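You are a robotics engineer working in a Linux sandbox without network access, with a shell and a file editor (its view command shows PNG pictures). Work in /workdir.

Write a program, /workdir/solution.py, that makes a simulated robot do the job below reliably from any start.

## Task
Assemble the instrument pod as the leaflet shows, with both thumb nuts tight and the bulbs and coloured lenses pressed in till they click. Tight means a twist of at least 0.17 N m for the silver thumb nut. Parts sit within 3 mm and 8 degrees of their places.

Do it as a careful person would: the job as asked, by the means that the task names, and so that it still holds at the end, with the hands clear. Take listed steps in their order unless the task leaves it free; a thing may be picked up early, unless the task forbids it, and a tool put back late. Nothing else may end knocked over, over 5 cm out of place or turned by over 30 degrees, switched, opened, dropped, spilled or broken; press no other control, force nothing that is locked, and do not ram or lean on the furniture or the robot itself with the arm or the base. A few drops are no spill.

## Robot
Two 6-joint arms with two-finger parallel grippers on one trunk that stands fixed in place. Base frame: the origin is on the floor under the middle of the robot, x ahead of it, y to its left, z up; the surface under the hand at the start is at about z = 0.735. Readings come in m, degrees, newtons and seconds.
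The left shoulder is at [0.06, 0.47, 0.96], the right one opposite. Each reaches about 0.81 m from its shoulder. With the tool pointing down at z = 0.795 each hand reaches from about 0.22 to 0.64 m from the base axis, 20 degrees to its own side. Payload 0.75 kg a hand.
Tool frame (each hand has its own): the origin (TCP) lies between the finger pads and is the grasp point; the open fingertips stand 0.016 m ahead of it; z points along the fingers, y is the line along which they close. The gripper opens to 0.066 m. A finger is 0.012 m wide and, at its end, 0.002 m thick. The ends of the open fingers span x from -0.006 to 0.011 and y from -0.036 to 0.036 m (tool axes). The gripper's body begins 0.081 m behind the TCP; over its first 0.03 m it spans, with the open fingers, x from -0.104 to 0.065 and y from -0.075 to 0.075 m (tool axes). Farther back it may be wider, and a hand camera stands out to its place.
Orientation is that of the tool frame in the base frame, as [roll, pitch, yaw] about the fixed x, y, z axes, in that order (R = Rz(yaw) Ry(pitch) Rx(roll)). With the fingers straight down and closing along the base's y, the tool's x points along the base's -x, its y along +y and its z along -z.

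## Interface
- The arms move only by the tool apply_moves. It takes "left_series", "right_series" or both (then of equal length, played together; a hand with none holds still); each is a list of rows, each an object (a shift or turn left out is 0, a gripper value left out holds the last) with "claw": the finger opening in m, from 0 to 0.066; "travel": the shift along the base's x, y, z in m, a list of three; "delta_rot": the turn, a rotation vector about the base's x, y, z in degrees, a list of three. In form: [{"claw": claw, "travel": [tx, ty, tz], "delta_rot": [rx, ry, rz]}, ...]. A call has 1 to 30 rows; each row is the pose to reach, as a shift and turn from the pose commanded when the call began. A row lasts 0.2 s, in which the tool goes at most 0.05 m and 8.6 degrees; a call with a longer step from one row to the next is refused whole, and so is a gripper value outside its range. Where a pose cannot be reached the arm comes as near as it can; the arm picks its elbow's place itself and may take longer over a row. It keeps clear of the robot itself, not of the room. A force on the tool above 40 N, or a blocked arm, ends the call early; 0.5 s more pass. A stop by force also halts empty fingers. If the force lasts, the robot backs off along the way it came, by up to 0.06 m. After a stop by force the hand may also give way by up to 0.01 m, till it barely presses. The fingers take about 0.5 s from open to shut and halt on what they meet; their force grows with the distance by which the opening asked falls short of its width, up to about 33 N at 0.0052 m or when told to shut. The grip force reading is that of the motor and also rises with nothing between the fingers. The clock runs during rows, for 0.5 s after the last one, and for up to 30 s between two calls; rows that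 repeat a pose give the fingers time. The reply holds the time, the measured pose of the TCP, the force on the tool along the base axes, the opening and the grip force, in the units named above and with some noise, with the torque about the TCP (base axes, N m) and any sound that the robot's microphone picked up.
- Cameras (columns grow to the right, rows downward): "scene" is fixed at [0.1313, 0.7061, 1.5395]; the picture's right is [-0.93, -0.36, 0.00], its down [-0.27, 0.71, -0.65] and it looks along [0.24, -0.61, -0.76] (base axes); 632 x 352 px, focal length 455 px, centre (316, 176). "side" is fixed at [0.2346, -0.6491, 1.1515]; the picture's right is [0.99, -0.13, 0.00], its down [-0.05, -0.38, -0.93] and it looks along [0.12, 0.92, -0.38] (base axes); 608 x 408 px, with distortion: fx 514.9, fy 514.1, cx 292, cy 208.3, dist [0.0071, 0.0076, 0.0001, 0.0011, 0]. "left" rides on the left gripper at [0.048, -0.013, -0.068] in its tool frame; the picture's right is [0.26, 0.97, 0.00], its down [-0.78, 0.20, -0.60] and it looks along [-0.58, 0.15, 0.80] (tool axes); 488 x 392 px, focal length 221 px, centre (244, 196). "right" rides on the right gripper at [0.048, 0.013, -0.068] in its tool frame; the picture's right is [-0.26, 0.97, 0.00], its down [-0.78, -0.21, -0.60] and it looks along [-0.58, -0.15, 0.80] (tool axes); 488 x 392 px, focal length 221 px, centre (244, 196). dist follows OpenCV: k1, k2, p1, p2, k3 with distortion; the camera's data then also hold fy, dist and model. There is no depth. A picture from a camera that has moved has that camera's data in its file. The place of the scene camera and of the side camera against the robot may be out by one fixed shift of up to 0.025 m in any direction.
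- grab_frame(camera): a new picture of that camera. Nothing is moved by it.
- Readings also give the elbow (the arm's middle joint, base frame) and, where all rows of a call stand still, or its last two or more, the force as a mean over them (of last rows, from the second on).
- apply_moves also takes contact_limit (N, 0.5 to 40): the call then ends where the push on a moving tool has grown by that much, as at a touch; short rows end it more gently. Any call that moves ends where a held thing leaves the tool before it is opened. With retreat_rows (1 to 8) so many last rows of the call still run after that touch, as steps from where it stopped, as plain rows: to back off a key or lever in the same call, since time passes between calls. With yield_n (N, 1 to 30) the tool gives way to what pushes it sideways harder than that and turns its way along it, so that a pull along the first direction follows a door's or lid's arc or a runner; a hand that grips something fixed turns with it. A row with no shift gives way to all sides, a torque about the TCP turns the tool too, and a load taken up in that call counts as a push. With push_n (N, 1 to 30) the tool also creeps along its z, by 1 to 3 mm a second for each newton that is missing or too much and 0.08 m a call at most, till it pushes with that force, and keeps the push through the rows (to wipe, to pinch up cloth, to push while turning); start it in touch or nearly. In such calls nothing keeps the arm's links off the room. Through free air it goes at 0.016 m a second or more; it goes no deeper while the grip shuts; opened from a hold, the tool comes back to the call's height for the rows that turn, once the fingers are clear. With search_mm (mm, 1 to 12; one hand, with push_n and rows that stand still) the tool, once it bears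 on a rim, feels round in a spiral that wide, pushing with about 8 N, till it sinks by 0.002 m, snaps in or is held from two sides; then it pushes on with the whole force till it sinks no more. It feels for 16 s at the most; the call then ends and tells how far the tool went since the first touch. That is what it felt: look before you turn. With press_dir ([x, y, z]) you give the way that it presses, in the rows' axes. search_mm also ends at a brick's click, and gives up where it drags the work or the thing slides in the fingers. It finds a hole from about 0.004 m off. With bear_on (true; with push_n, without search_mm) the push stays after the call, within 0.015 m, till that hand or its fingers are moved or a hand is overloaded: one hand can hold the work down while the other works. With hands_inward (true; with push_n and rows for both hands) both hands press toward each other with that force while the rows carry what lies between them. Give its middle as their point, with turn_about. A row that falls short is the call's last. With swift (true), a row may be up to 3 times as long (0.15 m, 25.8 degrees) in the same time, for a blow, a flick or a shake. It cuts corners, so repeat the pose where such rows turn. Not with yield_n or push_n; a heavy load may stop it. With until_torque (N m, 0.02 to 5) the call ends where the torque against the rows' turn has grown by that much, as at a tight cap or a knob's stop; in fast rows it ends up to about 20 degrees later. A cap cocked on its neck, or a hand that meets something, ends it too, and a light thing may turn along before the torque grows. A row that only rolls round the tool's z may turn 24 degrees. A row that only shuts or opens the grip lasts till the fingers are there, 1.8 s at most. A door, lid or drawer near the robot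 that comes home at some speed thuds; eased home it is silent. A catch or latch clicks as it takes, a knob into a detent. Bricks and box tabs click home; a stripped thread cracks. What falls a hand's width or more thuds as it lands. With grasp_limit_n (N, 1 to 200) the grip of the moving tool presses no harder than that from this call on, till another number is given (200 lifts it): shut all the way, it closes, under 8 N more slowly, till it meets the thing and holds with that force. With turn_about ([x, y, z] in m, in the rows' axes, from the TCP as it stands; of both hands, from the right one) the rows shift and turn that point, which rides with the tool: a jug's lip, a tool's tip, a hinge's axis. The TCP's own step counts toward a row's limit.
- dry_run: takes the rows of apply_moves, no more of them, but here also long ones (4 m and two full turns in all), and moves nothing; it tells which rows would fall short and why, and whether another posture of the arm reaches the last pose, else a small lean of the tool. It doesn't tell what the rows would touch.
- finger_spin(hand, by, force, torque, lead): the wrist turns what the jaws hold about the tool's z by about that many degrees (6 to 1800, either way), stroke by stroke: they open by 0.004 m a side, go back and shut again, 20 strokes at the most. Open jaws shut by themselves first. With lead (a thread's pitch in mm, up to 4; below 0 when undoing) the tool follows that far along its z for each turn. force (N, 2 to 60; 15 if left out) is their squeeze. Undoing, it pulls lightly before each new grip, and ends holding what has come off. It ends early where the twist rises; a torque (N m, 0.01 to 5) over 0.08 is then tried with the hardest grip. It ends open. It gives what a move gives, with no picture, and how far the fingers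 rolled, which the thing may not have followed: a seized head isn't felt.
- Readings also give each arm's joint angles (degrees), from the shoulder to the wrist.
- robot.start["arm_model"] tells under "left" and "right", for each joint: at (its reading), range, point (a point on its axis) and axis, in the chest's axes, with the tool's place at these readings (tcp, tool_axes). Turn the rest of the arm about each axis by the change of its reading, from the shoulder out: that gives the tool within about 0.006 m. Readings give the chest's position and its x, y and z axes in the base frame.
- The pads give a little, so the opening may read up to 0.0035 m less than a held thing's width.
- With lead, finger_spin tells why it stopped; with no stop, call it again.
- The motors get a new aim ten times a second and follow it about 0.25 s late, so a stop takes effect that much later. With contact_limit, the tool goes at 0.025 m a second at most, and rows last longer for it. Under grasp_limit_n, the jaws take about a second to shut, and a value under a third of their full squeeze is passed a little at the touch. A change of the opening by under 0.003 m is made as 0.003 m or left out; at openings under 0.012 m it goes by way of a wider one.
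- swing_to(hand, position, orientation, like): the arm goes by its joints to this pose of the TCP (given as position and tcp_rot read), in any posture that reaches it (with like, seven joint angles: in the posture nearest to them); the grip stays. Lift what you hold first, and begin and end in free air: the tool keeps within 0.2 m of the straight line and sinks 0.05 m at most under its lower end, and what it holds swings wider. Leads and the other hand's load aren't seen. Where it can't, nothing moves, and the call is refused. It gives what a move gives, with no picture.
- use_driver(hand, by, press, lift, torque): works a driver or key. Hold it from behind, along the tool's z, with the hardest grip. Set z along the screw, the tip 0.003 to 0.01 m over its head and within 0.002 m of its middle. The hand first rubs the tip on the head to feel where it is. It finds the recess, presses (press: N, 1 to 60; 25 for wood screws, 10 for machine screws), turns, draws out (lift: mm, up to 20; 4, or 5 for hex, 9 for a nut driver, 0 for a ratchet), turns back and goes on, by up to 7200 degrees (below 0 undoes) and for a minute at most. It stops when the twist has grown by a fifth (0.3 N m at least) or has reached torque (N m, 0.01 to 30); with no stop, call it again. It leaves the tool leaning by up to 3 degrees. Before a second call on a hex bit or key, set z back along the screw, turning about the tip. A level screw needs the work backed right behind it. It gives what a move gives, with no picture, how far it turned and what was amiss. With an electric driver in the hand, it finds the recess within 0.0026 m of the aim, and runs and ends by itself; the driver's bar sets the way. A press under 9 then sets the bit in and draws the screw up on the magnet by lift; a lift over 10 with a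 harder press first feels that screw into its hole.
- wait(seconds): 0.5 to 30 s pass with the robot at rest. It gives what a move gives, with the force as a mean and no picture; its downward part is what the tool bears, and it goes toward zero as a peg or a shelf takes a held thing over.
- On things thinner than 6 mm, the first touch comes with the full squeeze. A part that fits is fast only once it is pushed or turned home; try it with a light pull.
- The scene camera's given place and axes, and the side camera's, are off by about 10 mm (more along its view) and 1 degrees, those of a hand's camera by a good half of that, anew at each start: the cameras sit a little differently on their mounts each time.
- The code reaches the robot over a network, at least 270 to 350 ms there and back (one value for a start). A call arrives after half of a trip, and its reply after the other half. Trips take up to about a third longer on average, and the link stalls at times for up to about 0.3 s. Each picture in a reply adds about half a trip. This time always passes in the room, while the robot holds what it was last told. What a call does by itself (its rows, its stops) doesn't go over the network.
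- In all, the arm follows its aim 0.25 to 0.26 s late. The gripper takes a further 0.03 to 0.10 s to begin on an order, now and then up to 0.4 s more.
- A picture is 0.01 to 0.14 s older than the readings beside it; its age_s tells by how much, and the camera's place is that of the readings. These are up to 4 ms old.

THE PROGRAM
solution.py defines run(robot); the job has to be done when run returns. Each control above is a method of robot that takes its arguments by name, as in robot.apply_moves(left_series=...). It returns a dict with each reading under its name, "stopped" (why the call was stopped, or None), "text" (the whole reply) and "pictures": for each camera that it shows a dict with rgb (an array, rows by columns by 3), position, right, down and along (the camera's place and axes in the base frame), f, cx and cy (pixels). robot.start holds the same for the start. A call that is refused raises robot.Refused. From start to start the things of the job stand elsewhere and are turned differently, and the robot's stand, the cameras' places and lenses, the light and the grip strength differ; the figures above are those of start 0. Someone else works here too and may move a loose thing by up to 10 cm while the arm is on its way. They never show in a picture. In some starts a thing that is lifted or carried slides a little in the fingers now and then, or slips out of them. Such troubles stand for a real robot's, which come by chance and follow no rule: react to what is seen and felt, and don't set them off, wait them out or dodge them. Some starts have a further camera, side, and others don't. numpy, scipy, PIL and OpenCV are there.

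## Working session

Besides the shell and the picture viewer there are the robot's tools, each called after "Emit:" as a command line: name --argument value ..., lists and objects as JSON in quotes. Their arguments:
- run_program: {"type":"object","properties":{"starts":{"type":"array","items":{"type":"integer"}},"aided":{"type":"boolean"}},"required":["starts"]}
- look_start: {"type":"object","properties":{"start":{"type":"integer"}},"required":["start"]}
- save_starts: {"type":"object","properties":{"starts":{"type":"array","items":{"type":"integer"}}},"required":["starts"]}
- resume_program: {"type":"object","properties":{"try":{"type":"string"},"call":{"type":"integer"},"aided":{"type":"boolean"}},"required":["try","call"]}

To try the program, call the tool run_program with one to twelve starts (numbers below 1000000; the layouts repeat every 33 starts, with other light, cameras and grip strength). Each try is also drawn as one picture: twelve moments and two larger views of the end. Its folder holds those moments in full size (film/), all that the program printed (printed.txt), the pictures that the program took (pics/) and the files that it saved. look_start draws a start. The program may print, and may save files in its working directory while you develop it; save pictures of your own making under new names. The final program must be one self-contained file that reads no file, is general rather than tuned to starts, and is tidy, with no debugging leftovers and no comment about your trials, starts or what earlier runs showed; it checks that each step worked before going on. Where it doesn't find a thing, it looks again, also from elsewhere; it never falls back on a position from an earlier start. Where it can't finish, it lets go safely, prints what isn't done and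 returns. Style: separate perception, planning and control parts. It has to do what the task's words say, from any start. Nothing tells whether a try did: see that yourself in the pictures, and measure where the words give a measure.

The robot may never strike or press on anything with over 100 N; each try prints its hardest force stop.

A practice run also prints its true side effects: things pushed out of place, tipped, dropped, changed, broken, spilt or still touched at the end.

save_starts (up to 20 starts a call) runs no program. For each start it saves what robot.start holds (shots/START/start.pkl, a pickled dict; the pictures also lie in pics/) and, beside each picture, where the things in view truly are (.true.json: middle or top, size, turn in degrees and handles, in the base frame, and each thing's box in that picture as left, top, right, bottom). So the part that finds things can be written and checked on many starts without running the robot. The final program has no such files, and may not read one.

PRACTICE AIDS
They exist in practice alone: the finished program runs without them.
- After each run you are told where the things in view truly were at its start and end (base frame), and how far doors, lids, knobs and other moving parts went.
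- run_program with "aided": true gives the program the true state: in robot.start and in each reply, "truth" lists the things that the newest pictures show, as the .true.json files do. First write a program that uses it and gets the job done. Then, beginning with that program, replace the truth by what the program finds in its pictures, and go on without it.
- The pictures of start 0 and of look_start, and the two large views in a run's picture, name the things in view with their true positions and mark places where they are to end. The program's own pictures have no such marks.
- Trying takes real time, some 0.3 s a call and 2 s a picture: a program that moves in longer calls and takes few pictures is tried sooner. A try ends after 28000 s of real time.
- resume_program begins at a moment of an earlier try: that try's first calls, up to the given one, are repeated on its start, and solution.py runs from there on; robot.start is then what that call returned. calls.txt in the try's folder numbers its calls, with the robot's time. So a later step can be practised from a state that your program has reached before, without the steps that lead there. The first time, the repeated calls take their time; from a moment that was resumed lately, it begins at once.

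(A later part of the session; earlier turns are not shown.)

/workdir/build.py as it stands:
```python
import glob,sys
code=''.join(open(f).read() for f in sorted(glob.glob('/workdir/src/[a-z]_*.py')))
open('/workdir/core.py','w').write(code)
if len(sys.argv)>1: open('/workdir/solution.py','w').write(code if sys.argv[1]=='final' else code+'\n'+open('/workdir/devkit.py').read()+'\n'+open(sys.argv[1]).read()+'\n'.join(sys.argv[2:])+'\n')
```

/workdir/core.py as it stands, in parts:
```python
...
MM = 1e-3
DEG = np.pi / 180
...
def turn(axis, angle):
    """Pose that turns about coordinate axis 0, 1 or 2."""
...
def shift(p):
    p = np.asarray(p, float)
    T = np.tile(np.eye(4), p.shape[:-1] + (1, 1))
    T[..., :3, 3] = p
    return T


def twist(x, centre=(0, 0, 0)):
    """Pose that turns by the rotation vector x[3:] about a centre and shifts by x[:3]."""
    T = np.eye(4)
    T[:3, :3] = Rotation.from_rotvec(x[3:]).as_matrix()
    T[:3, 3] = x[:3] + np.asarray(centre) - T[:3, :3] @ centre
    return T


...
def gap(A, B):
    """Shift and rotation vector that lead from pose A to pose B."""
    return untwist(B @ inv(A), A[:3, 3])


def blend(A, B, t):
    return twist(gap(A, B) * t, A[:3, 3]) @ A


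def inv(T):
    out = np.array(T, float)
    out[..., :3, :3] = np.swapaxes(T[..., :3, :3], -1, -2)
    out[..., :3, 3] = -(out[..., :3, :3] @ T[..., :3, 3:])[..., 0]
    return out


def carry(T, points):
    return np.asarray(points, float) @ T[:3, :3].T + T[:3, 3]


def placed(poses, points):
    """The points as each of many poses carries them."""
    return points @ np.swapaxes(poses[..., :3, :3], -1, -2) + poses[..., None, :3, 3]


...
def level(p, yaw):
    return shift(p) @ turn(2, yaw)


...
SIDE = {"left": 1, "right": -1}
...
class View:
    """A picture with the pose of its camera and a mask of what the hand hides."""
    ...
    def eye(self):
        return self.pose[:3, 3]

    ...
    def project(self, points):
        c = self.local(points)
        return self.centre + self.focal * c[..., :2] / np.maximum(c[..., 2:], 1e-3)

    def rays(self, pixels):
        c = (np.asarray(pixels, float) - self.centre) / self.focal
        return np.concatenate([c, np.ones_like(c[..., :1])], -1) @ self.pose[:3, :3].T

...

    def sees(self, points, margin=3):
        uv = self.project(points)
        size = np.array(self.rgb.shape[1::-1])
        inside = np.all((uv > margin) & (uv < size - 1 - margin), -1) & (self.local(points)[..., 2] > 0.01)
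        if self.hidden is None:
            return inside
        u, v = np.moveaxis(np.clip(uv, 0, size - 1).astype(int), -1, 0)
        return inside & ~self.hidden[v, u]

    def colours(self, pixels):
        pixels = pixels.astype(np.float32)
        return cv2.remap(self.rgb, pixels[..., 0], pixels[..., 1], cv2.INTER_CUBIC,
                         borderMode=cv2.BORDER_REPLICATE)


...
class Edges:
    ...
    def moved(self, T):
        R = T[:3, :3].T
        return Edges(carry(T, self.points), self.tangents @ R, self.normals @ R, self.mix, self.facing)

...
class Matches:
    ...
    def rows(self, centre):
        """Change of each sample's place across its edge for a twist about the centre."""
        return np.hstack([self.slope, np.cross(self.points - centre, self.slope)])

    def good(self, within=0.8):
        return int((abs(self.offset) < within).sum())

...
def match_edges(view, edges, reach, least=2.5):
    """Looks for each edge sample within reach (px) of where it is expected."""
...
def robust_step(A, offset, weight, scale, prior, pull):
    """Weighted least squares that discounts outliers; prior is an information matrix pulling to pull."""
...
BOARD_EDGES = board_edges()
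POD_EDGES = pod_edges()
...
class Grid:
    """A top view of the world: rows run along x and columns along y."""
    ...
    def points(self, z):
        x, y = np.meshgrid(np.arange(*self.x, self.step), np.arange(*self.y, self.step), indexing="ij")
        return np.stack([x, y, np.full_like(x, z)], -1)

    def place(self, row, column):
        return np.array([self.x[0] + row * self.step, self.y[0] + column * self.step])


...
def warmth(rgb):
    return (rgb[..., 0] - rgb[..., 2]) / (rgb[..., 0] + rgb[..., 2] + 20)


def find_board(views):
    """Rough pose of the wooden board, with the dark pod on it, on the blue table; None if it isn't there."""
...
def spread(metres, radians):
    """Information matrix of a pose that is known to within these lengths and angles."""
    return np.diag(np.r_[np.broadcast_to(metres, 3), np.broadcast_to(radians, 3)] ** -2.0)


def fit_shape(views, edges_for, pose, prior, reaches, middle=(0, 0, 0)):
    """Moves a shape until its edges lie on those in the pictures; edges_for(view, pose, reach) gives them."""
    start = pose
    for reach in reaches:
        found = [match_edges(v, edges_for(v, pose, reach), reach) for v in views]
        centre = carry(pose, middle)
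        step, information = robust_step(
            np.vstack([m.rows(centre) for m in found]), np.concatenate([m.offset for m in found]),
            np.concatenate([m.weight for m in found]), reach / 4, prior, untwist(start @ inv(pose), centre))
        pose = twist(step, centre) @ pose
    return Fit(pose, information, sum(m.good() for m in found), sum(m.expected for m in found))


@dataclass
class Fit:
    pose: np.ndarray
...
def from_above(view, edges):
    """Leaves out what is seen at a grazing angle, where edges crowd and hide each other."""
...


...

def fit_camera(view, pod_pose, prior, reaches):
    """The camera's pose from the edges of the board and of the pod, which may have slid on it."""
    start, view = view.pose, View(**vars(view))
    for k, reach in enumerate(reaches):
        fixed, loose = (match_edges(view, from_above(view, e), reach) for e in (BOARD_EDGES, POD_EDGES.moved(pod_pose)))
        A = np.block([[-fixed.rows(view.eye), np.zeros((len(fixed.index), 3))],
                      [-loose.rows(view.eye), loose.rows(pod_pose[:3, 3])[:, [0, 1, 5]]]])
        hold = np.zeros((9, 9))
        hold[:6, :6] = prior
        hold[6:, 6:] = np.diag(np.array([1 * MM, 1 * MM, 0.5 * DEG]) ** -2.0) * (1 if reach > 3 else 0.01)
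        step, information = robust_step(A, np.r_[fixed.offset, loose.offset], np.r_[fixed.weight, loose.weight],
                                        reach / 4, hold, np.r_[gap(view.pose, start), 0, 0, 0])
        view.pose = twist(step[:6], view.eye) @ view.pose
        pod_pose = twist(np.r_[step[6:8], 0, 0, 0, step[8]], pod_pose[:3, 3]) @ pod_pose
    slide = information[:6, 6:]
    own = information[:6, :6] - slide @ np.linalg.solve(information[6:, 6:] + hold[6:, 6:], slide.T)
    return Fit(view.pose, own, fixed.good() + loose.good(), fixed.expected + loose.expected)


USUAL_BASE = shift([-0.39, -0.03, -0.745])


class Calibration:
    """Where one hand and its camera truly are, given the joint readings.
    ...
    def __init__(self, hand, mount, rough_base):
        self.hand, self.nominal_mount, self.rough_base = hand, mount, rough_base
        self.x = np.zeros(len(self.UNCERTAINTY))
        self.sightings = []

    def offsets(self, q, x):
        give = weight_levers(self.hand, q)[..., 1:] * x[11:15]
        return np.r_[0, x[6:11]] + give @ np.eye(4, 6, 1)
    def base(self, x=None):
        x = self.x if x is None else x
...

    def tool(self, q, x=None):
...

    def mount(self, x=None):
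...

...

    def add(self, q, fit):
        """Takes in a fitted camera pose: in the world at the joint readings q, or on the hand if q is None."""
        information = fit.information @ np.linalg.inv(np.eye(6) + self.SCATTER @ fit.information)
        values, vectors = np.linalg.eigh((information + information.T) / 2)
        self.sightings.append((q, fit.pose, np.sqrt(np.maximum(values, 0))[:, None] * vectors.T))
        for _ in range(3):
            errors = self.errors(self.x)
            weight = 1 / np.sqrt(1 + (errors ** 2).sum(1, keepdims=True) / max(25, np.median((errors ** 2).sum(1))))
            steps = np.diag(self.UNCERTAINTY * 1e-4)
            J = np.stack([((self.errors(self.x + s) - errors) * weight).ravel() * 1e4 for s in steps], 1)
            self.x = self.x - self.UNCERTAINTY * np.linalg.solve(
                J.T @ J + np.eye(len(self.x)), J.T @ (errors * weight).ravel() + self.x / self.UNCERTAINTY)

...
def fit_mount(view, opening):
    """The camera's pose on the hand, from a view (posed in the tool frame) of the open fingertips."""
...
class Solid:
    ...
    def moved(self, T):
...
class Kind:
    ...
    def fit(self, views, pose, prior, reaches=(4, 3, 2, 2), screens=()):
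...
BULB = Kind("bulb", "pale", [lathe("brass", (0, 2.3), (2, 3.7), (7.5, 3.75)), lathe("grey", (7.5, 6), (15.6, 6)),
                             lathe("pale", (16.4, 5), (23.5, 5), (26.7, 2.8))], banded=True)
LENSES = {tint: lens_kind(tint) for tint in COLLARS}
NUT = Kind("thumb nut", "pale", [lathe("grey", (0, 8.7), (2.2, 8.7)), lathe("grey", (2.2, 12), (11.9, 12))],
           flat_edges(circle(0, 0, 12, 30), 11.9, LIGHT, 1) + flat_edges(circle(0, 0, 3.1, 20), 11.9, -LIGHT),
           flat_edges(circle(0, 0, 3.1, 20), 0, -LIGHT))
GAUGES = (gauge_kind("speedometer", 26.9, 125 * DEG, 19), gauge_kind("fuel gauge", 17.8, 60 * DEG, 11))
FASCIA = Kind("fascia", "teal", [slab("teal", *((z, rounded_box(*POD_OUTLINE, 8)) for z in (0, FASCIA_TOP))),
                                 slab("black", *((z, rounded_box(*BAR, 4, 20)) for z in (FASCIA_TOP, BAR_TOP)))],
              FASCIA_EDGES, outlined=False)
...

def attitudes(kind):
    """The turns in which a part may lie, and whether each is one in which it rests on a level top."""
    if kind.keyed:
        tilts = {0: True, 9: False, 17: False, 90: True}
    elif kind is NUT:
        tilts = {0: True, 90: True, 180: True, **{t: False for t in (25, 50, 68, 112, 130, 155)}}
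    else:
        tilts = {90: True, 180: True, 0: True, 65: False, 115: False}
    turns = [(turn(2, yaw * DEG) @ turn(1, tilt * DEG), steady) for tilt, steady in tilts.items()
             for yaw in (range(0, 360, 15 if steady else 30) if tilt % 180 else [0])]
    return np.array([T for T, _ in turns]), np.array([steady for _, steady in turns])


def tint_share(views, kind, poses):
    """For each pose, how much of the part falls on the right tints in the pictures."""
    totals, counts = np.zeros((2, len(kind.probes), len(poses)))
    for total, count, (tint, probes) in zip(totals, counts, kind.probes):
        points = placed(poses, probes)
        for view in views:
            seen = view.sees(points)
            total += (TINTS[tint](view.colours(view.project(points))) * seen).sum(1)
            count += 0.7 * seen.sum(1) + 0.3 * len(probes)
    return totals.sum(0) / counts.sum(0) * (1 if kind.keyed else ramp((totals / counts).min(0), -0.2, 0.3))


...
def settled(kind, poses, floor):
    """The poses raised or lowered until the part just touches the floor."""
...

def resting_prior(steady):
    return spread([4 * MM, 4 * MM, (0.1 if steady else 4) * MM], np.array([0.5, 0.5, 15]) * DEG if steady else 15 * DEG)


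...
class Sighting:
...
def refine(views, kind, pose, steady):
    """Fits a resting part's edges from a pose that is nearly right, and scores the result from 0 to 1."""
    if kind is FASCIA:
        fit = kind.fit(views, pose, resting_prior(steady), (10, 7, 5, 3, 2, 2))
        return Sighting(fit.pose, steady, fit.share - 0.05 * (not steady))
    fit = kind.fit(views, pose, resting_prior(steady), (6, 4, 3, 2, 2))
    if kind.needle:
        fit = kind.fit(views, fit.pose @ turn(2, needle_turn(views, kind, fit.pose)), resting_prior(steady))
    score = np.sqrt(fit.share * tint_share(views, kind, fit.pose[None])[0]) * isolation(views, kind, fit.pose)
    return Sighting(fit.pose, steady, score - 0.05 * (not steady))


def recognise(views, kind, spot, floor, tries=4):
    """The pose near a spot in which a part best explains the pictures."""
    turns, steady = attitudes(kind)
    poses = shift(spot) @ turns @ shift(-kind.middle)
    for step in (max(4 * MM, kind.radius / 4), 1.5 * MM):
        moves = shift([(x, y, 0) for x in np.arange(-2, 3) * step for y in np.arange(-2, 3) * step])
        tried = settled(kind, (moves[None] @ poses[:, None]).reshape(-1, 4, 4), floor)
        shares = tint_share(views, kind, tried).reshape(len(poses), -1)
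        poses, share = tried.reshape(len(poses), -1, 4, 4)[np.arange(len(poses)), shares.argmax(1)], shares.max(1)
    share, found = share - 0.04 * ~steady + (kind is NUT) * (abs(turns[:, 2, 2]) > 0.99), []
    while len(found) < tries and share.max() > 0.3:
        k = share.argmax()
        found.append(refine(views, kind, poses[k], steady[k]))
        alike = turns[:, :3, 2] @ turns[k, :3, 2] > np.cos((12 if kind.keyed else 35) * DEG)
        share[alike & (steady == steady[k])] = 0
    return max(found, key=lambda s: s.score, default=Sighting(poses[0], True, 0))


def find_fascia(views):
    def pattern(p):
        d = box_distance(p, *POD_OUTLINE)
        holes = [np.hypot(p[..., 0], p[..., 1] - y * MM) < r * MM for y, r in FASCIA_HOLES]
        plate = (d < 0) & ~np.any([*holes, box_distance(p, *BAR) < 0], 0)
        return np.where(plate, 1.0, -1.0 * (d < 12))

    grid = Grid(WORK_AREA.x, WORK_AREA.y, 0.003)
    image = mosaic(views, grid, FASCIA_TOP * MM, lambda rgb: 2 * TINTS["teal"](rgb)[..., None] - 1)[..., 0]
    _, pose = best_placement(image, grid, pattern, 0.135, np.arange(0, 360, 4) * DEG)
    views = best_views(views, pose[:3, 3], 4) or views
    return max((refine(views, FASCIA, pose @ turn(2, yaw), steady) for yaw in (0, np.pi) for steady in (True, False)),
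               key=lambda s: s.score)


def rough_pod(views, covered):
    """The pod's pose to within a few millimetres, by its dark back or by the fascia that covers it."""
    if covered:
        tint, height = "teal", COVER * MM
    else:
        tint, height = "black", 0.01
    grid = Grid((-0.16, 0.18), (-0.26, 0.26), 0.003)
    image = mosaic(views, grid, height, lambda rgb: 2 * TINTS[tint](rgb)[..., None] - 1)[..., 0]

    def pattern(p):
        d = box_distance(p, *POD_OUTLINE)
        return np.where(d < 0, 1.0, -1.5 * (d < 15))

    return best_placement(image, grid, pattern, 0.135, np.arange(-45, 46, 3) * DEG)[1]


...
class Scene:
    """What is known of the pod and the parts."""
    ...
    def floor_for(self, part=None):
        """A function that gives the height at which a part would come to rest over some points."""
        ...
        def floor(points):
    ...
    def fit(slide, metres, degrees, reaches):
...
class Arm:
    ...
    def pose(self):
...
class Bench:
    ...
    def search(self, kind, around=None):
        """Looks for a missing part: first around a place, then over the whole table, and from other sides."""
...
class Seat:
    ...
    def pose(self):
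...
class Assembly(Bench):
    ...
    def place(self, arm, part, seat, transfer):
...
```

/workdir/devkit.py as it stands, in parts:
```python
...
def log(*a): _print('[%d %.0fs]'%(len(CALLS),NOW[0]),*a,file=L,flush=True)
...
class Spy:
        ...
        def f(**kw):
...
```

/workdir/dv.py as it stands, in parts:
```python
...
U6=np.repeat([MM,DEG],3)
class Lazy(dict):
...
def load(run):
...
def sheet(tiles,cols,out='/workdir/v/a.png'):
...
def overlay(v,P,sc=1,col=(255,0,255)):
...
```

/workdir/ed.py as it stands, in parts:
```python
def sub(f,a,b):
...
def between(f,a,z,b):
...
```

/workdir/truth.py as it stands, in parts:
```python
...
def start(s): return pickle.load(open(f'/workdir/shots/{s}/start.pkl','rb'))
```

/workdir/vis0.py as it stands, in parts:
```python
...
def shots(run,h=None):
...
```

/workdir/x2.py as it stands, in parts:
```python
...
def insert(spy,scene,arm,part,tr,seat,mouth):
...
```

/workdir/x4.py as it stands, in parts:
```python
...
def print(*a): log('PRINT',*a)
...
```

View /workdir/v/a.png

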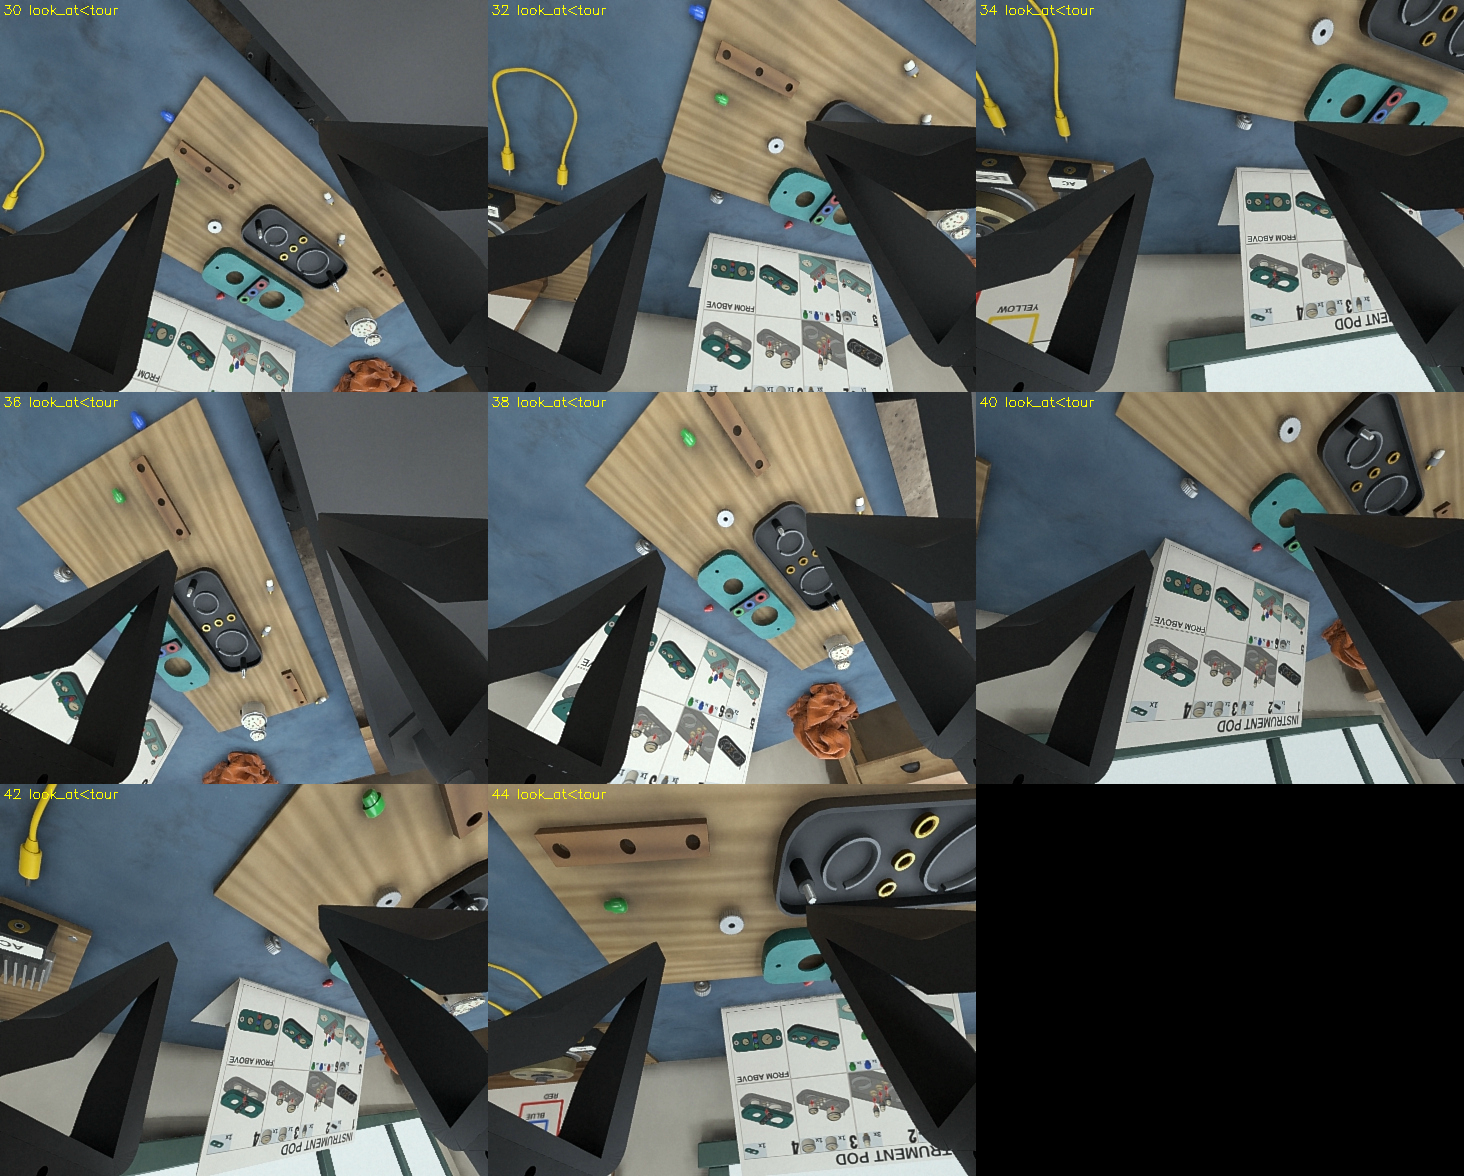

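```bash
cd /workdir && cat > a.py <<'E'
from dv import *
import sys
for s in map(int,sys.argv[1:]):
  D=load('020_start%d'%s)
  for k,h in enumerate(SIDE):
    E=[e for e in D['V'] if e['h']==h and 'tour' in e['by']][:3];x,rb,nm=D['cal'][k]
    c=Calibration(h,nm,USUAL_BASE);shots=[(e['v'],e['q']) for e in E]
    posed=lambda:[View(v.rgb, v.focal, v.centre, c.tool(q) @ c.mount(), v.hidden) for v, q in shots]
    first=shots[0][0];m=fit_mount(View(np.max([v.rgb for v, _ in shots], 0), first.focal, first.centre, c.mount()),E[0]['opening']);c.add(None,m)
    b=find_board(posed());c.rough_base=inv(b)@c.rough_base;F=Calibration(h,nm,rb);F.x=x;o=[]
    for j in (1,2,0):
        v=posed()[j];t=F.tool(shots[j][1])@F.mount();f=fit_camera(v,np.eye(4),spread(20*MM,4*DEG),(20,14,10,7,5,3,2,2))
        P=BOARD_EDGES.points[v.sees(BOARD_EDGES.points)];w=View(v.rgb,v.focal,v.centre,t);px=np.linalg.norm(v.project(P)-w.project(P),axis=1)
        o.append('%.2f/%d px%.0f/%.0f err%.0f'%(f.share,f.expected,px.mean(),px.max(),np.linalg.norm(gap(f.pose,t)[:3])/MM))
        if f.share>.6: c.add(shots[j][1],f)
    print(s,h,'mount %.2f'%m.share,*o,sep=' | ')
E
python3 a.py 0 7 5 8 10 26 32 28 11 24 1 9
```

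```text
0 | left | mount 0.95 | 0.88/362 px4/9 err1 | 0.90/173 px1/2 err3 | 0.87/566 px1/1 err1
0 | right | mount 0.99 | 0.57/148 px4/13 err2 | 0.44/199 px5/8 err27 | 0.73/570 px5/9 err1
7 | left | mount 1.00 | 0.86/420 px6/13 err1 | 0.68/73 px3/5 err3 | 0.88/568 px1/2 err1
7 | right | mount 1.00 | 0.60/205 px7/20 err2 | 0.39/145 px12/20 err12 | 0.85/507 px6/9 err1
5 | left | mount 1.00 | 0.84/503 px3/6 err2 | 0.89/441 px2/4 err1 | 0.87/465 px1/1 err1
5 | right | mount 0.99 | 0.76/162 px2/2 err0 | 0.88/233 px0/0 err4 | 0.82/584 px0/1 err6
8 | left | mount 0.99 | 0.84/395 px9/15 err6 | 0.59/106 px11/21 err12 | 0.81/553 px11/18 err3
8 | right | mount 1.00 | 0.74/163 px5/8 err2 | 0.97/77 px2/2 err5 | 0.84/498 px1/2 err1
10 | left | mount 1.00 | 0.88/319 px7/14 err1 | 0.92/251 px3/5 err3 | 0.88/578 px1/2 err1
10 | right | mount 1.00 | 0.75/160 px8/14 err1 | 0.94/229 px4/5 err7 | 0.87/590 px1/2 err1
26 | left | mount 0.99 | 0.79/270 px3/6 err1 | 0.93/268 px4/6 err2 | 0.87/586 px1/1 err3
26 | right | mount 0.99 | 0.82/213 px3/6 err1 | 0.92/264 px2/3 err1 | 0.86/588 px1/1 err1
32 | left | mount 0.98 | 0.73/222 px7/11 err3 | 0.94/236 px4/6 err0 | 0.87/557 px1/2 err2
32 | right | mount 0.99 | 0.79/278 px4/7 err2 | 0.97/317 px6/8 err1 | 0.83/593 px2/3 err2
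28 | left | mount 1.00 | 0.98/284 px5/7 err3 | 0.23/30 px3/4 err5 | 0.75/356 px3/4 err1
28 | right | mount 1.00 | 0.84/360 px4/8 err2 | 0.47/36 px3/4 err3 | 0.83/500 px4/6 err0
11 | left | mount 1.00 | 0.88/415 px4/9 err3 | 0.89/230 px3/5 err2 | 0.87/547 px1/2 err1
11 | right | mount 1.00 | 0.80/111 px10/21 err4 | 0.85/125 px2/3 err3 | 0.81/514 px1/1 err1
24 | left | mount 1.00 | 0.84/420 px6/9 err2 | 0.55/38 px5/6 err3 | 0.83/504 px2/4 err0
24 | right | mount 1.00 | 0.94/304 px10/14 err1 | 0.60/35 px1/1 err1 | 0.84/453 px2/3 err1
1 | left | mount 0.98 | 0.85/180 px5/9 err0 | 0.96/124 px6/8 err3 | 0.81/560 px2/2 err1
1 | right | mount 1.00 | 0.90/322 px6/18 err2 | 0.88/102 px0/1 err3 | 0.84/536 px1/2 err2
9 | left | mount 0.99 | 0.69/144 px4/12 err3 | 0.87/217 px2/3 err3 | 0.73/572 px0/1 err3
9 | right | mount 1.00 | 0.86/437 px3/6 err1 | 0.84/173 px3/5 err3 | 0.88/533 px0/1 err1
```

```bash
cd /workdir && cat > a.py <<'E'
from dv import *
import sys,truth
print({(round(p['f'],1),p['cx'],p['cy']) for s in range(40) for h,p in truth.start(s)['pictures'].items() if h in SIDE})
T=[]
for s,h in ((0,'right'),(0,'left'),(5,'right'),(32,'right'),(26,'right'),(8,'left')):
    D=load('020_start%d'%s);E=[Lazy(e) for e in D['survey'] if e['h']==h][-13:];o=[]
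    for k in (.98,.99,1,1.01,1.02):
        g=[]
        for e in E:
            v=e['v'];f=fit_camera(View(v.rgb,v.focal*k,v.centre,v.pose,v.hidden),np.eye(4),spread(20*MM,4*DEG),(7,5,3,2,2));g.append((f.good,f.expected))
        o.append('%.3f'%np.divide(*np.sum(g,0)))
    d=np.array([gap(e['v'].pose,fit_camera(e['v'],np.eye(4),spread(20*MM,4*DEG),(7,5,3,2,2)).pose)/U6 for e in E])
    print(s,h,*o,'resid',np.median(abs(d),0))
    if (s,h)==(0,'right'): T=[overlay(e['v'],np.vstack([BOARD_EDGES.points,POD_EDGES.points]),1) for e in (E[0],E[4],E[5],E[11])]
sheet(T,2)
E
python3 a.py
```

```text
{(221.3, 244.0, 196.0)}
0 right 0.811 0.814 0.815 0.811 0.804 resid [1.32 0.59 0.8  0.14 0.23 0.07]
0 left 0.876 0.878 0.878 0.877 0.873 resid [0.54 0.38 0.6  0.08 0.12 0.08]
5 right 0.870 0.874 0.872 0.873 0.868 resid [1.   0.72 0.94 0.08 0.3  0.09]
32 right 0.879 0.882 0.884 0.881 0.878 resid [0.41 1.   0.43 0.1  0.15 0.12]
26 right 0.889 0.891 0.889 0.890 0.889 resid [0.85 0.59 0.29 0.12 0.11 0.07]
8 left 0.809 0.813 0.812 0.814 0.811 resid [1.01 0.61 0.53 0.18 0.26 0.05]
```

View /workdir/v/a.png

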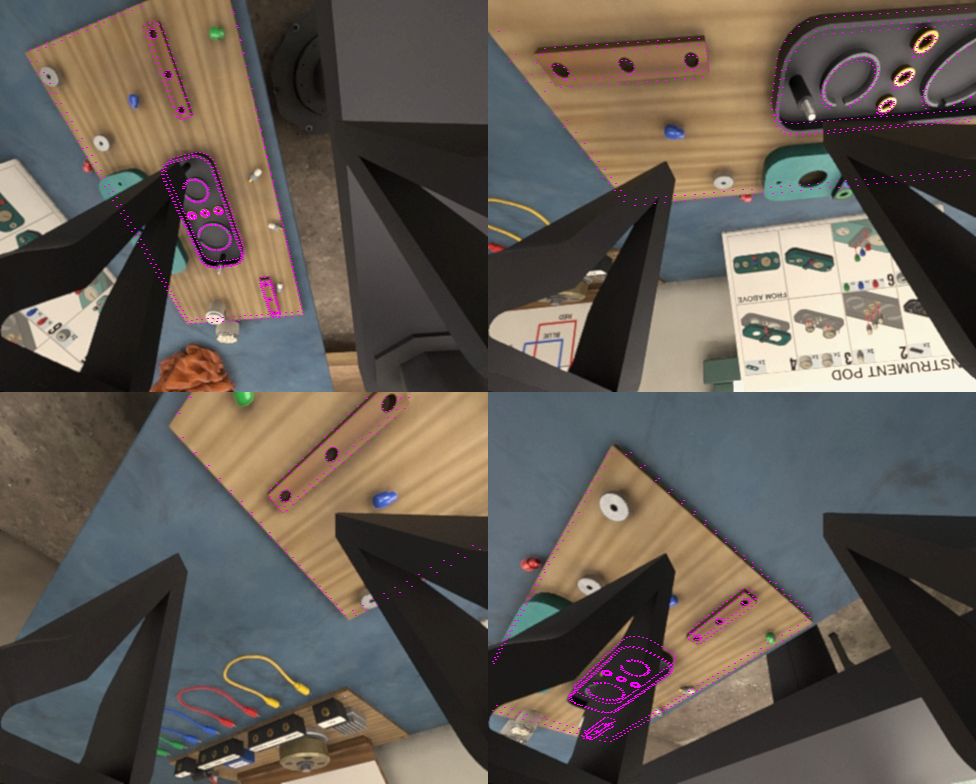

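```bash
cd /workdir && for r in runs/01[3-8]_* runs/020_*; do [ -f $r/log.txt ] && echo $(basename $r) picks $(grep -c PICK $r/log.txt) slip $(grep -E "left the tool" $r/log.txt | grep -c -v "in row") rowslip $(grep -E "left the tool" $r/log.txt | grep -c "in row") thud $(grep -c thud $r/log.txt) moved $(grep -c "FAILED in fit.*has moved" $r/log.txt) slides $(grep " held " $r/log.txt | grep -v left | python3 -c "
import sys,re
n=0
for l in sys.stdin:
    m=re.search(r'held \S+ \[(\S+) (\S+) (\S+)',l)
    if m and sum(float(x)**2 for x in m.groups())>6: n+=1
print(n)"); done
```

```text
013_start4 picks 7 slip 0 rowslip 0 thud 0 moved 0 slides 1
014_start4 picks 0 slip 0 rowslip 0 thud 0 moved 0 slides 0
015_start4 picks 0 slip 0 rowslip 0 thud 0 moved 0 slides 0
016_start1 picks 11 slip 0 rowslip 0 thud 1 moved 0 slides 1
016_start4 picks 11 slip 0 rowslip 0 thud 2 moved 2 slides 1
017_start1 picks 4 slip 6 rowslip 0 thud 2 moved 0 slides 1
017_start4 picks 13 slip 0 rowslip 0 thud 0 moved 1 slides 1
018_start12 picks 11 slip 0 rowslip 2 thud 0 moved 0 slides 1
018_start16 picks 11 slip 0 rowslip 2 thud 0 moved 0 slides 2
018_start19 picks 18 slip 0 rowslip 2 thud 0 moved 0 slides 1
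018_start4 picks 11 slip 0 rowslip 2 thud 0 moved 0 slides 2
018_start6 picks 25 slip 0 rowslip 2 thud 0 moved 0 slides 5
020_start0 picks 8 slip 0 rowslip 0 thud 0 moved 0 slides 0
020_start1 picks 6 slip 0 rowslip 0 thud 0 moved 0 slides 0
020_start10 picks 10 slip 0 rowslip 2 thud 0 moved 0 slides 0
020_start11 picks 7 slip 0 rowslip 0 thud 0 moved 0 slides 1
020_start24 picks 4 slip 0 rowslip 0 thud 0 moved 3 slides 0
020_start26 picks 14 slip 0 rowslip 1 thud 0 moved 1 slides 0
020_start28 picks 6 slip 0 rowslip 0 thud 0 moved 0 slides 0
020_start32 picks 17 slip 3 rowslip 1 thud 2 moved 0 slides 1
020_start5 picks 14 slip 0 rowslip 1 thud 0 moved 0 slides 1
020_start7 picks 10 slip 0 rowslip 3 thud 0 moved 0 slides 0
020_start8 picks 13 slip 0 rowslip 3 thud 0 moved 0 slides 0
020_start9 picks 8 slip 0 rowslip 0 thud 0 moved 0 slides 0
```

```bash
cd /workdir && grep -n -B6 -A14 "swing_to.*left the tool" runs/020_start32/log.txt | cut -c1-170 | head -60; grep "left the tool" runs/020_start32/log.txt | cut -c1-100
```

```text
266-[717 1346s]   settle [-0.2 -0.2 0.6 0.0 0.0 -0.1]
267-[720 1350s]   held 0.88/30 [0.6 0.4 0.2 -0.0 -0.0 0.1] open 11.6
268-[725 1358s]   held 0.97/33 [0.1 0.0 0.0 -0.1 -0.0 0.1] open 11.4
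269-[725 1358s]   pod 0.03/5 [-4.1 4.7 -0.2 -0.0 0.0 3.0]
270-[727 1362s]   pod 0.13/20 [-3.3 0.8 -1.5 -0.5 0.0 3.2]
271-[729 1364s]   pod 0.06/21 [-5.9 12.0 1.4 -0.0 0.0 -8.5]
272:[731 1369s]    > swing_to stopped (right hand): the held thing left the tool; the commanded pose is now the measured one heard: thud | stopped (right hand): the held 
273-[733 1371s] LOSE red lens [-59 -15 134]
274-[741 1382s] stock speed[69 281 17] t1 fuel [170 229 17] t90 bulb[-123 264 6] t90 bulb[-95 321 -4] t90 bulb[-104 177 6] t90 thumb[227 -257 -3] t0 green[-70 -176 8] t90
275-[741 1382s]   FAILED in fit the right arm was stopped on its way: stopped (right hand): the held thing left the tool; the commanded pose is now the measured one
276-[741 1382s] PRINT Trying again: the right arm was stopped on its way: stopped (right hand): the held thing left the tool; the commanded pose is now the measured one
277-[741 1382s] SEAT red lens (-25, -8, 40.1)
278-[745 1392s]   inspect red lens left [-59 14 6] 0.89/t90 0.88/t90 0.85/t80u 0.79/t98u 0.71/t113u views 2
279-[746 1397s] PICK red lens left relay 7/8 MAKESHIFT 0.6 w8 skew0 roll-0 cost 2.8 open 20/20
280-[749 1400s]   pick share 0.92 [0.4 0.2 0.0 0.0 -0.1 -0.2]
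281-[750 1404s]   settle [-0.4 0.4 -1.0 0.0 0.1 0.2]
282-[753 1409s]   FAILED in fit the fingers did not shut on the red lens as they should
283-[753 1409s] GAVE UP 10 the fingers did not shut on the red lens as they should
284-[754 1412s] END cpu 81 wall 2170 mem 224 fitted 2
[247 532s]    > apply_moves stopped in row 11 (left hand): the held thing left the tool; the command
[731 1369s]    > swing_to stopped (right hand): the held thing left the tool; the commanded pose is 
[741 1382s]   FAILED in fit the right arm was stopped on its way: stopped (right hand): the held thi
[741 1382s] PRINT Trying again: the right arm was stopped on its way: stopped (right hand): the held
```

```bash
cd /workdir && cat > a.py <<'E'
from dv import *
y=np.arange(-.4,.4,.006);XS=np.arange(.16,.205,.002);ZS=np.arange(.81,.86,.002);T=0
for s in (24,28,1,8,11,26,32,7,0,10):
  D=load('020_start%d'%s);S=np.zeros((len(XS),len(ZS)));n=0
  b=[t for n,p,y_,t in D['things'] if 'board' in n][0];B=inv(level([*b['centre'][:2],.745],(b['yaw']+90)*DEG)@shift([-.02,0,0]))
  cs=[]
  for k,h in enumerate(SIDE):
    x,rb,nm=D['cal'][k];c=Calibration(h,nm,rb);c.x=x;cs.append(c.base())
  A=blend(*cs,.5)
  V=[Lazy(e)['v'] for e in D['survey']]+[e['v'] for e in D['V'] if 'look_at' in e['by'] and 'tour' not in e['by']][:50]
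  for v in V:
        e=carry(inv(B),v.eye)
        if e[0]>.175 or e[2]<.85: continue
        n+=1;g=cv2.GaussianBlur(v.rgb,(0,0),.7);w=View(g,v.focal,v.centre,v.pose,v.hidden)
        for i,X_ in enumerate(XS):
            P=np.stack(np.broadcast_arrays(X_,y[None],ZS[:,None]),-1);a_=carry(B,P-[.0012,0,.0]);Bq=carry(B,P+[.0012,0,.0])
            a,b=w.colours(w.project(a_)),w.colours(w.project(Bq));S[i]+=(np.clip(np.linalg.norm(b-a,axis=-1),0,40)*(abs(warmth(a))<.08)*w.sees(a_)).sum(1)
  i,j=np.unravel_index(S.argmax(),S.shape);print(s,n,'%.3f %.3f'%(XS[i],ZS[j]),'x at .832: %.3f'%XS[S[:,11].argmax()],'avg-true',gap(B,A)/U6);T=T+S/(S.max()+1e-9)
i,j=np.unravel_index(T.argmax(),T.shape);print(XS[i],ZS[j])
E
python3 a.py
```

```text
24 3 0.176 0.836 x at .832: 0.178 avg-true [ 8.48  0.3  -0.64  0.    0.   -0.21]
28 13 0.178 0.836 x at .832: 0.180 avg-true [-6.19  0.61  0.    0.    0.   -0.91]
1 7 0.178 0.830 x at .832: 0.178 avg-true [ 1.79  1.63 -0.37  0.    0.    0.61]
8 1 0.186 0.810 x at .832: 0.178 avg-true [-0.74  0.42 -0.83  0.    0.    0.33]
11 0 0.160 0.810 x at .832: 0.160 avg-true [ 4.09 -1.49  0.71  0.    0.    0.75]
26 0 0.160 0.810 x at .832: 0.160 avg-true [ 0.33 -0.12  0.5   0.    0.    0.74]
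32 0 0.160 0.810 x at .832: 0.160 avg-true [-5.17 -0.51  2.03  0.    0.    0.45]
7 0 0.160 0.810 x at .832: 0.160 avg-true [ 8.42 -2.54 -0.75  0.    0.   -0.13]
0 0 0.160 0.810 x at .832: 0.160 avg-true [-2.58 -0.79 -0.5   0.    0.    0.77]
10 0 0.160 0.810 x at .832: 0.160 avg-true [-8.44  0.88  0.92  0.    0.    0.04]
0.17800000000000002 0.8300000000000001
```

```bash
cd /workdir && cat ed.py && cp -r src src_020
cat > a.py <<'E'
from ed import *
# ---------------- perception
sub('d','''        pose = twist(step, centre) @ pose
    return Fit(pose, information, sum(m.good() for m in found), sum(m.expected for m in found))
''','''        pose = twist(step, centre) @ pose
    if len(views) == 1:
        return Fit(pose, information, found[0].good(), found[0].expected)
    singles = [fit_shape([v], edges_for, pose, spread(0.7 * MM, 0.1 * DEG), (3, 2, 2), middle) for v in views]
    return Fit(pose, information, sum(f.good for f in singles), sum(f.expected for f in singles))
''')
sub('d','''    """Moves a shape until its edges lie on those in the pictures; edges_for(view, pose, reach) gives them."""''',
'''    """Moves a shape until its edges lie on those in the pictures; edges_for(view, pose, reach) gives them.

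    The cameras' poses are each a little off, so the matches are counted for each picture by itself.
    """''')
between('d','def fit_camera','USUAL_BASE','''def fit_camera(view, pod, doubt, reaches):
    """The camera's pose from the edges of the board and of the pod, whose own pose is corrected and returned too."""
    start, view = view.pose, View(**vars(view))
    hold = np.zeros((9, 9))
    hold[:6, :6] = spread(20 * MM, 4 * DEG)
    for reach in reaches:
        fixed, loose = (match_edges(view, from_above(view, e), reach) for e in (BOARD_EDGES, POD_EDGES.moved(pod)))
        A = np.block([[-fixed.rows(view.eye), np.zeros((len(fixed.index), 3))],
                      [-loose.rows(view.eye), loose.rows(pod[:3, 3])[:, [0, 1, 5]]]])
        hold[6:, 6:] = np.diag((np.array([1, 1, 0.5 * DEG / MM]) * (doubt if reach > 3 else 10 * MM)) ** -2.0)
        step, information = robust_step(A, np.r_[fixed.offset, loose.offset], np.r_[fixed.weight, loose.weight],
                                        reach / 4, hold, np.r_[gap(view.pose, start), 0, 0, 0])
        view.pose = twist(step[:6], view.eye) @ view.pose
        pod = twist(np.r_[step[6:8], 0, 0, 0, step[8]], pod[:3, 3]) @ pod
    slide = information[:6, 6:]
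    own = information[:6, :6] - slide @ np.linalg.solve(information[6:, 6:] + hold[6:, 6:], slide.T)
    return Fit(view.pose, own, fixed.good() + loose.good(), fixed.expected + loose.expected), pod


def find_stand(view, base):
    """How far ahead in an arm's frame the robot's stand ends, by the first clear edge in a picture from above it."""
    grid = Grid((STAND_FRONT - 0.02, STAND_FRONT + 0.021), (-0.3, 0.3), 2 * MM)
    points = carry(base, grid.points(STAND_TOP))
    change = np.linalg.norm(np.diff(view.colours(view.project(points)), axis=0), axis=-1)
    strength = (np.minimum(change, 25) * view.sees(points)[1:]).sum(1)
    strength -= strength.min()
    return grid.place(np.argmax(strength > 0.6 * strength.max()) + 1, 0)[0]


''')
sub('d','''USUAL_BASE = shift([-0.39, -0.03, -0.745])
''','''USUAL_BASE = shift([-0.39, -0.03, -0.745])
STAND_FRONT, STAND_TOP = 0.178, 0.833
''')
sub('d','''        self.sightings = []

''','''        self.sightings = []
        self.stand_front = STAND_FRONT

''')
sub('d','''    def add(self, q, fit):''','''    def past_stand(self, eyes, points):
        """By how much the lines of sight down to some points clear the edge of the robot's stand."""
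        eyes, points = carry(inv(self.base()), eyes), carry(inv(self.base()), points)
        share = np.clip((eyes[..., 2] - STAND_TOP) / np.maximum(eyes[..., 2] - points[..., 2], 1e-6), 0, None)
        return eyes[..., 0] + share * (points - eyes)[..., 0] - self.stand_front

    def add(self, q, fit):''')
between('b','    def rays(self','    def sees','''    def pixel_points(self):
        """For each pixel, a point that it shows."""
        pixels = np.stack(np.meshgrid(*map(np.arange, self.rgb.shape[1::-1])), -1)
        return carry(self.pose, np.dstack([(pixels - self.centre) / self.focal, np.ones(self.rgb.shape[:2])]))

''')
between('e','def attitudes','def tint_share','''def attitudes(kind):
    """The turns in which a part may lie, their tilts, and whether each is one in which it rests on a level top."""
    if kind.keyed:
        resting, leaning = (0, 90), (9, 17, 25)
    elif kind is NUT:
        resting, leaning = (0, 90, 180), (25, 50, 68, 112, 130, 155)
    else:
        resting, leaning = (0, 90, 180), (65, 115)
    tilts, yaws = np.array([(tilt, yaw) for tilt in resting + leaning
                            for yaw in (range(0, 360, 15 if tilt == 90 else 30) if tilt % 180 else [0])]).T
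    return turn(2, yaws * DEG) @ turn(1, tilts * DEG), tilts, np.isin(tilts, resting)


''')
between('e','def recognise','def find_fascia','''def recognise(views, kind, spot, floor, tries=4):
    """The pose near a spot in which a part best explains the pictures. It leans only where the floor has a step."""
    turns, tilts, steady = attitudes(kind)
    poses = shift(spot) @ turns @ shift(-kind.middle)
    for step in (max(4 * MM, kind.radius / 4), 1.5 * MM):
        moves = shift([(x, y, 0) for x in np.arange(-2, 3) * step for y in np.arange(-2, 3) * step])
        tried = settled(kind, (moves[None] @ poses[:, None]).reshape(-1, 4, 4), floor)
        shares = tint_share(views, kind, tried).reshape(len(poses), -1)
        poses = tried.reshape(len(poses), -1, 4, 4)[np.arange(len(poses)), shares.argmax(1)]
    possible = (shares.max(1) > 0.3) & (steady | over_step(kind, poses, floor))
    promise, found = shares.max(1) - 0.04 * ~steady + (kind is NUT) * (tilts % 180 == 0), []
    while len(found) < tries and possible.any():
        k = np.where(possible, promise, -np.inf).argmax()
        found.append(refine(views, kind, poses[k], steady[k]))
        alike = turns[:, :3, 2] @ turns[k, :3, 2] > np.cos((7 if kind.keyed else 35) * DEG)
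        possible &= ~alike | (steady != steady[k])
        promise -= (0.1 if kind.keyed else 0.02) * (tilts == tilts[k])
    return max(found, key=lambda s: s.score, default=Sighting(poses[0], True, 0))


''')
sub('e','''def resting_prior''','''def over_step(kind, poses, floor):
    """Whether the floor under a part has a step on which it could lean."""
    return np.ptp(floor(placed(poses, kind.hull)), axis=-1) > 2 * MM


def resting_prior''')
sub('e','''    return Sighting(fit.pose, steady, score - 0.05 * (not steady))''','''    return Sighting(fit.pose, steady, score - (0 if steady else 0.04 if kind.keyed or kind is NUT else 0.12))''')
sub('e','''def rough_pod(views, covered):
    """The pod's pose to within a few millimetres, by its dark back or by the fascia that covers it."""''','''def rough_pod(views, covered, yaw=0):
    """The pod's pose to within a few millimetres and near a yaw, by its dark back or by the fascia that covers it."""''')
sub('e','np.arange(-45, 46, 3) * DEG)[1]','yaw + np.arange(-90, 90, 3) * DEG)[1]')
E
python3 a.py && python3 build.py && cat > m13.py <<'E'
"benchmark of inspect on stored views: m13.py [filter]"
from dv import *
import re,sys,time
def kind_of(n): return BULB if 'bulb' in n else NUT if 'nut' in n else FASCIA if 'fascia' in n else GAUGES[0] if 'speed' in n else GAUGES[1] if 'fuel' in n else LENSES[n.split()[0]] if 'lens' in n else None
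for run in sorted(glob.glob('runs/%s_*'%sys.argv[1])):
    run=run[5:];D=load(run);b=[t for n,p,y,t in D['things'] if 'board' in n][0];W=inv(level([*b['centre'][:2],.745],(b['yaw']+90)*DEG)@shift([-.02,0,0]));out=[];seen=[]
    for l in open(f'runs/{run}/log.txt'):
        m=re.match(r'\[(\d+) \d+s\] +(?:inspect|LOSE) ([a-z ]+?)(?: left| right)? \[(\S+) (\S+) (\S+)\]',l)
        if not m or not re.search(sys.argv[2],m[2]): continue
        K=kind_of(m[2]);c=int(m[1]);spot=np.array([float(m[i]) for i in(3,4,5)])*MM
        E=[]
        for e in [e for e in D['V'] if e['call']<=c][::-1]:
            if 'inspect' not in e['by']: break
            E.insert(0,e)
        if not E or K is FASCIA or any(k is K and np.linalg.norm(p-spot)<.01 for k,p in seen): continue
        seen.append((K,spot));views=[]
        for e in E:
            x,rb,nm=D['cal'][e['h']=='right'];cal=Calibration(e['h'],nm,rb);cal.x=x;cal.stand_front=.178+(cal.base()@inv(W))[0,3]*-1;v=e['v']
            if cal.past_stand(v.eye,spot)<.008: continue
            v.hidden=v.hidden|(cal.past_stand(v.eye,v.pixel_points())<.003);views.append(v)
        T=[(carry(W,t['centre']),t['tilt']) for e in E for t in e['truth'] if kind_of(t['name']) is K]
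        if not views or not T: continue
        p,tilt=min(T,key=lambda t:np.linalg.norm(t[0]-spot))
        s=recognise(views[:2],K,spot,Scene().floor_for(),6);d=np.linalg.norm(carry(s.pose,K.middle)-p+.0012*Z)/MM;t=np.arccos(s.pose[2,2])/DEG
        bad=d>4 or abs(t-tilt)>8
        out.append('%s%s%d:%.2f/%.0f/t%.0f%s%s'%('!!'*int(bad),K.name[:3],len(views[:2]),s.score,d,t,'' if s.steady else 'u',' (%d call %d)'%(tilt,c) if bad else ''))
    print(run,*out,flush=True)
E
time python3 m13.py 020 .
```

```text
def sub(f,a,b):
    import glob
    f=glob.glob('/workdir/src/%s_*.py'%f)[0] if len(f)==1 else f
    s=open(f).read();assert s.count(a)==1,(f,a[:60],s.count(a));open(f,'w').write(s.replace(a,b))
def between(f,a,z,b):
    "replaces from a up to (not including) z"
    import glob
    f=glob.glob('/workdir/src/%s_*.py'%f)[0] if len(f)==1 else f
    s=open(f).read();assert s.count(a)==1,(f,a[:60],s.count(a));i=s.index(a);j=s.index(z,i+len(a)) if z else len(s);open(f,'w').write(s[:i]+b+s[j:])
020_start0 thu2:0.87/3/t0 thu2:0.84/2/t0 gre2:0.87/3/t90 blu2:0.86/2/t90 blu2:0.94/2/t90 red2:0.89/2/t90 red2:0.92/2/t90
020_start1 bul2:0.74/2/t90 bul2:0.73/2/t90 bul2:0.78/2/t90 bul2:0.87/1/t90 bul2:0.76/2/t90 spe2:0.85/2/t1 fue2:0.89/2/t0
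020_start10 thu2:0.85/2/t50u thu2:0.71/2/t90 thu2:0.82/1/t0 gre2:0.86/2/t90 gre2:0.94/2/t90 blu2:0.82/1/t90 blu2:0.88/2/t90 red2:0.87/1/t90 red2:0.94/3/t90
020_start11 bul2:0.76/1/t90 bul2:0.76/1/t90 bul2:0.75/2/t90 bul2:0.77/2/t90 bul2:0.79/1/t90 spe2:0.78/2/t17u fue2:0.88/3/t0
020_start24 spe2:0.88/3/t1 fue2:0.73/2/t24u
020_start26 thu2:0.90/2/t0 !!thu2:0.86/5/t0 (0 call 127) thu2:0.88/1/t0 gre2:0.96/2/t90 gre2:0.94/2/t90 !!blu2:0.82/5/t90 (90 call 468) red2:0.87/1/t90 red2:0.88/1/t90 red2:0.84/1/t90
020_start28 bul2:0.84/1/t90 bul2:0.73/2/t90 bul2:0.83/2/t90 bul2:0.85/2/t90 bul1:0.72/4/t90 spe2:0.86/2/t0 fue2:0.92/1/t1
020_start32 thu2:0.83/1/t0 thu2:0.89/2/t0 gre2:0.93/2/t90 gre2:0.92/2/t90 blu2:0.85/2/t90 blu2:0.88/2/t90 red2:0.86/1/t90 red2:0.95/1/t90 red2:0.95/2/t90
020_start5 thu2:0.89/3/t0 thu2:0.88/3/t0 gre2:0.83/4/t90 gre2:0.88/2/t90 blu2:0.88/3/t90 blu2:0.92/1/t90 red2:0.89/1/t90
020_start7 thu2:0.85/3/t0 thu2:0.75/2/t90 thu2:0.78/2/t90 !!gre2:0.95/4/t90 (90 call 459) blu2:0.82/2/t90 blu2:0.83/3/t90 red2:0.94/3/t90 red2:0.83/2/t90
020_start8 thu2:0.89/1/t0 thu2:0.83/2/t0 gre2:0.92/2/t90 gre2:0.89/2/t90 blu2:0.86/1/t90 blu2:0.37/2/t90 red2:0.93/1/t90
020_start9 bul2:0.77/2/t90 bul2:0.82/1/t90 bul2:0.82/2/t90 bul2:0.59/2/t90 bul2:0.76/2/t90 spe2:0.88/2/t0 !!fue2:0.84/5/t0 (0 call 321) fue2:0.82/2/t0
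real	0m53.542s
user	0m53.033s
sys	0m1.242s
```

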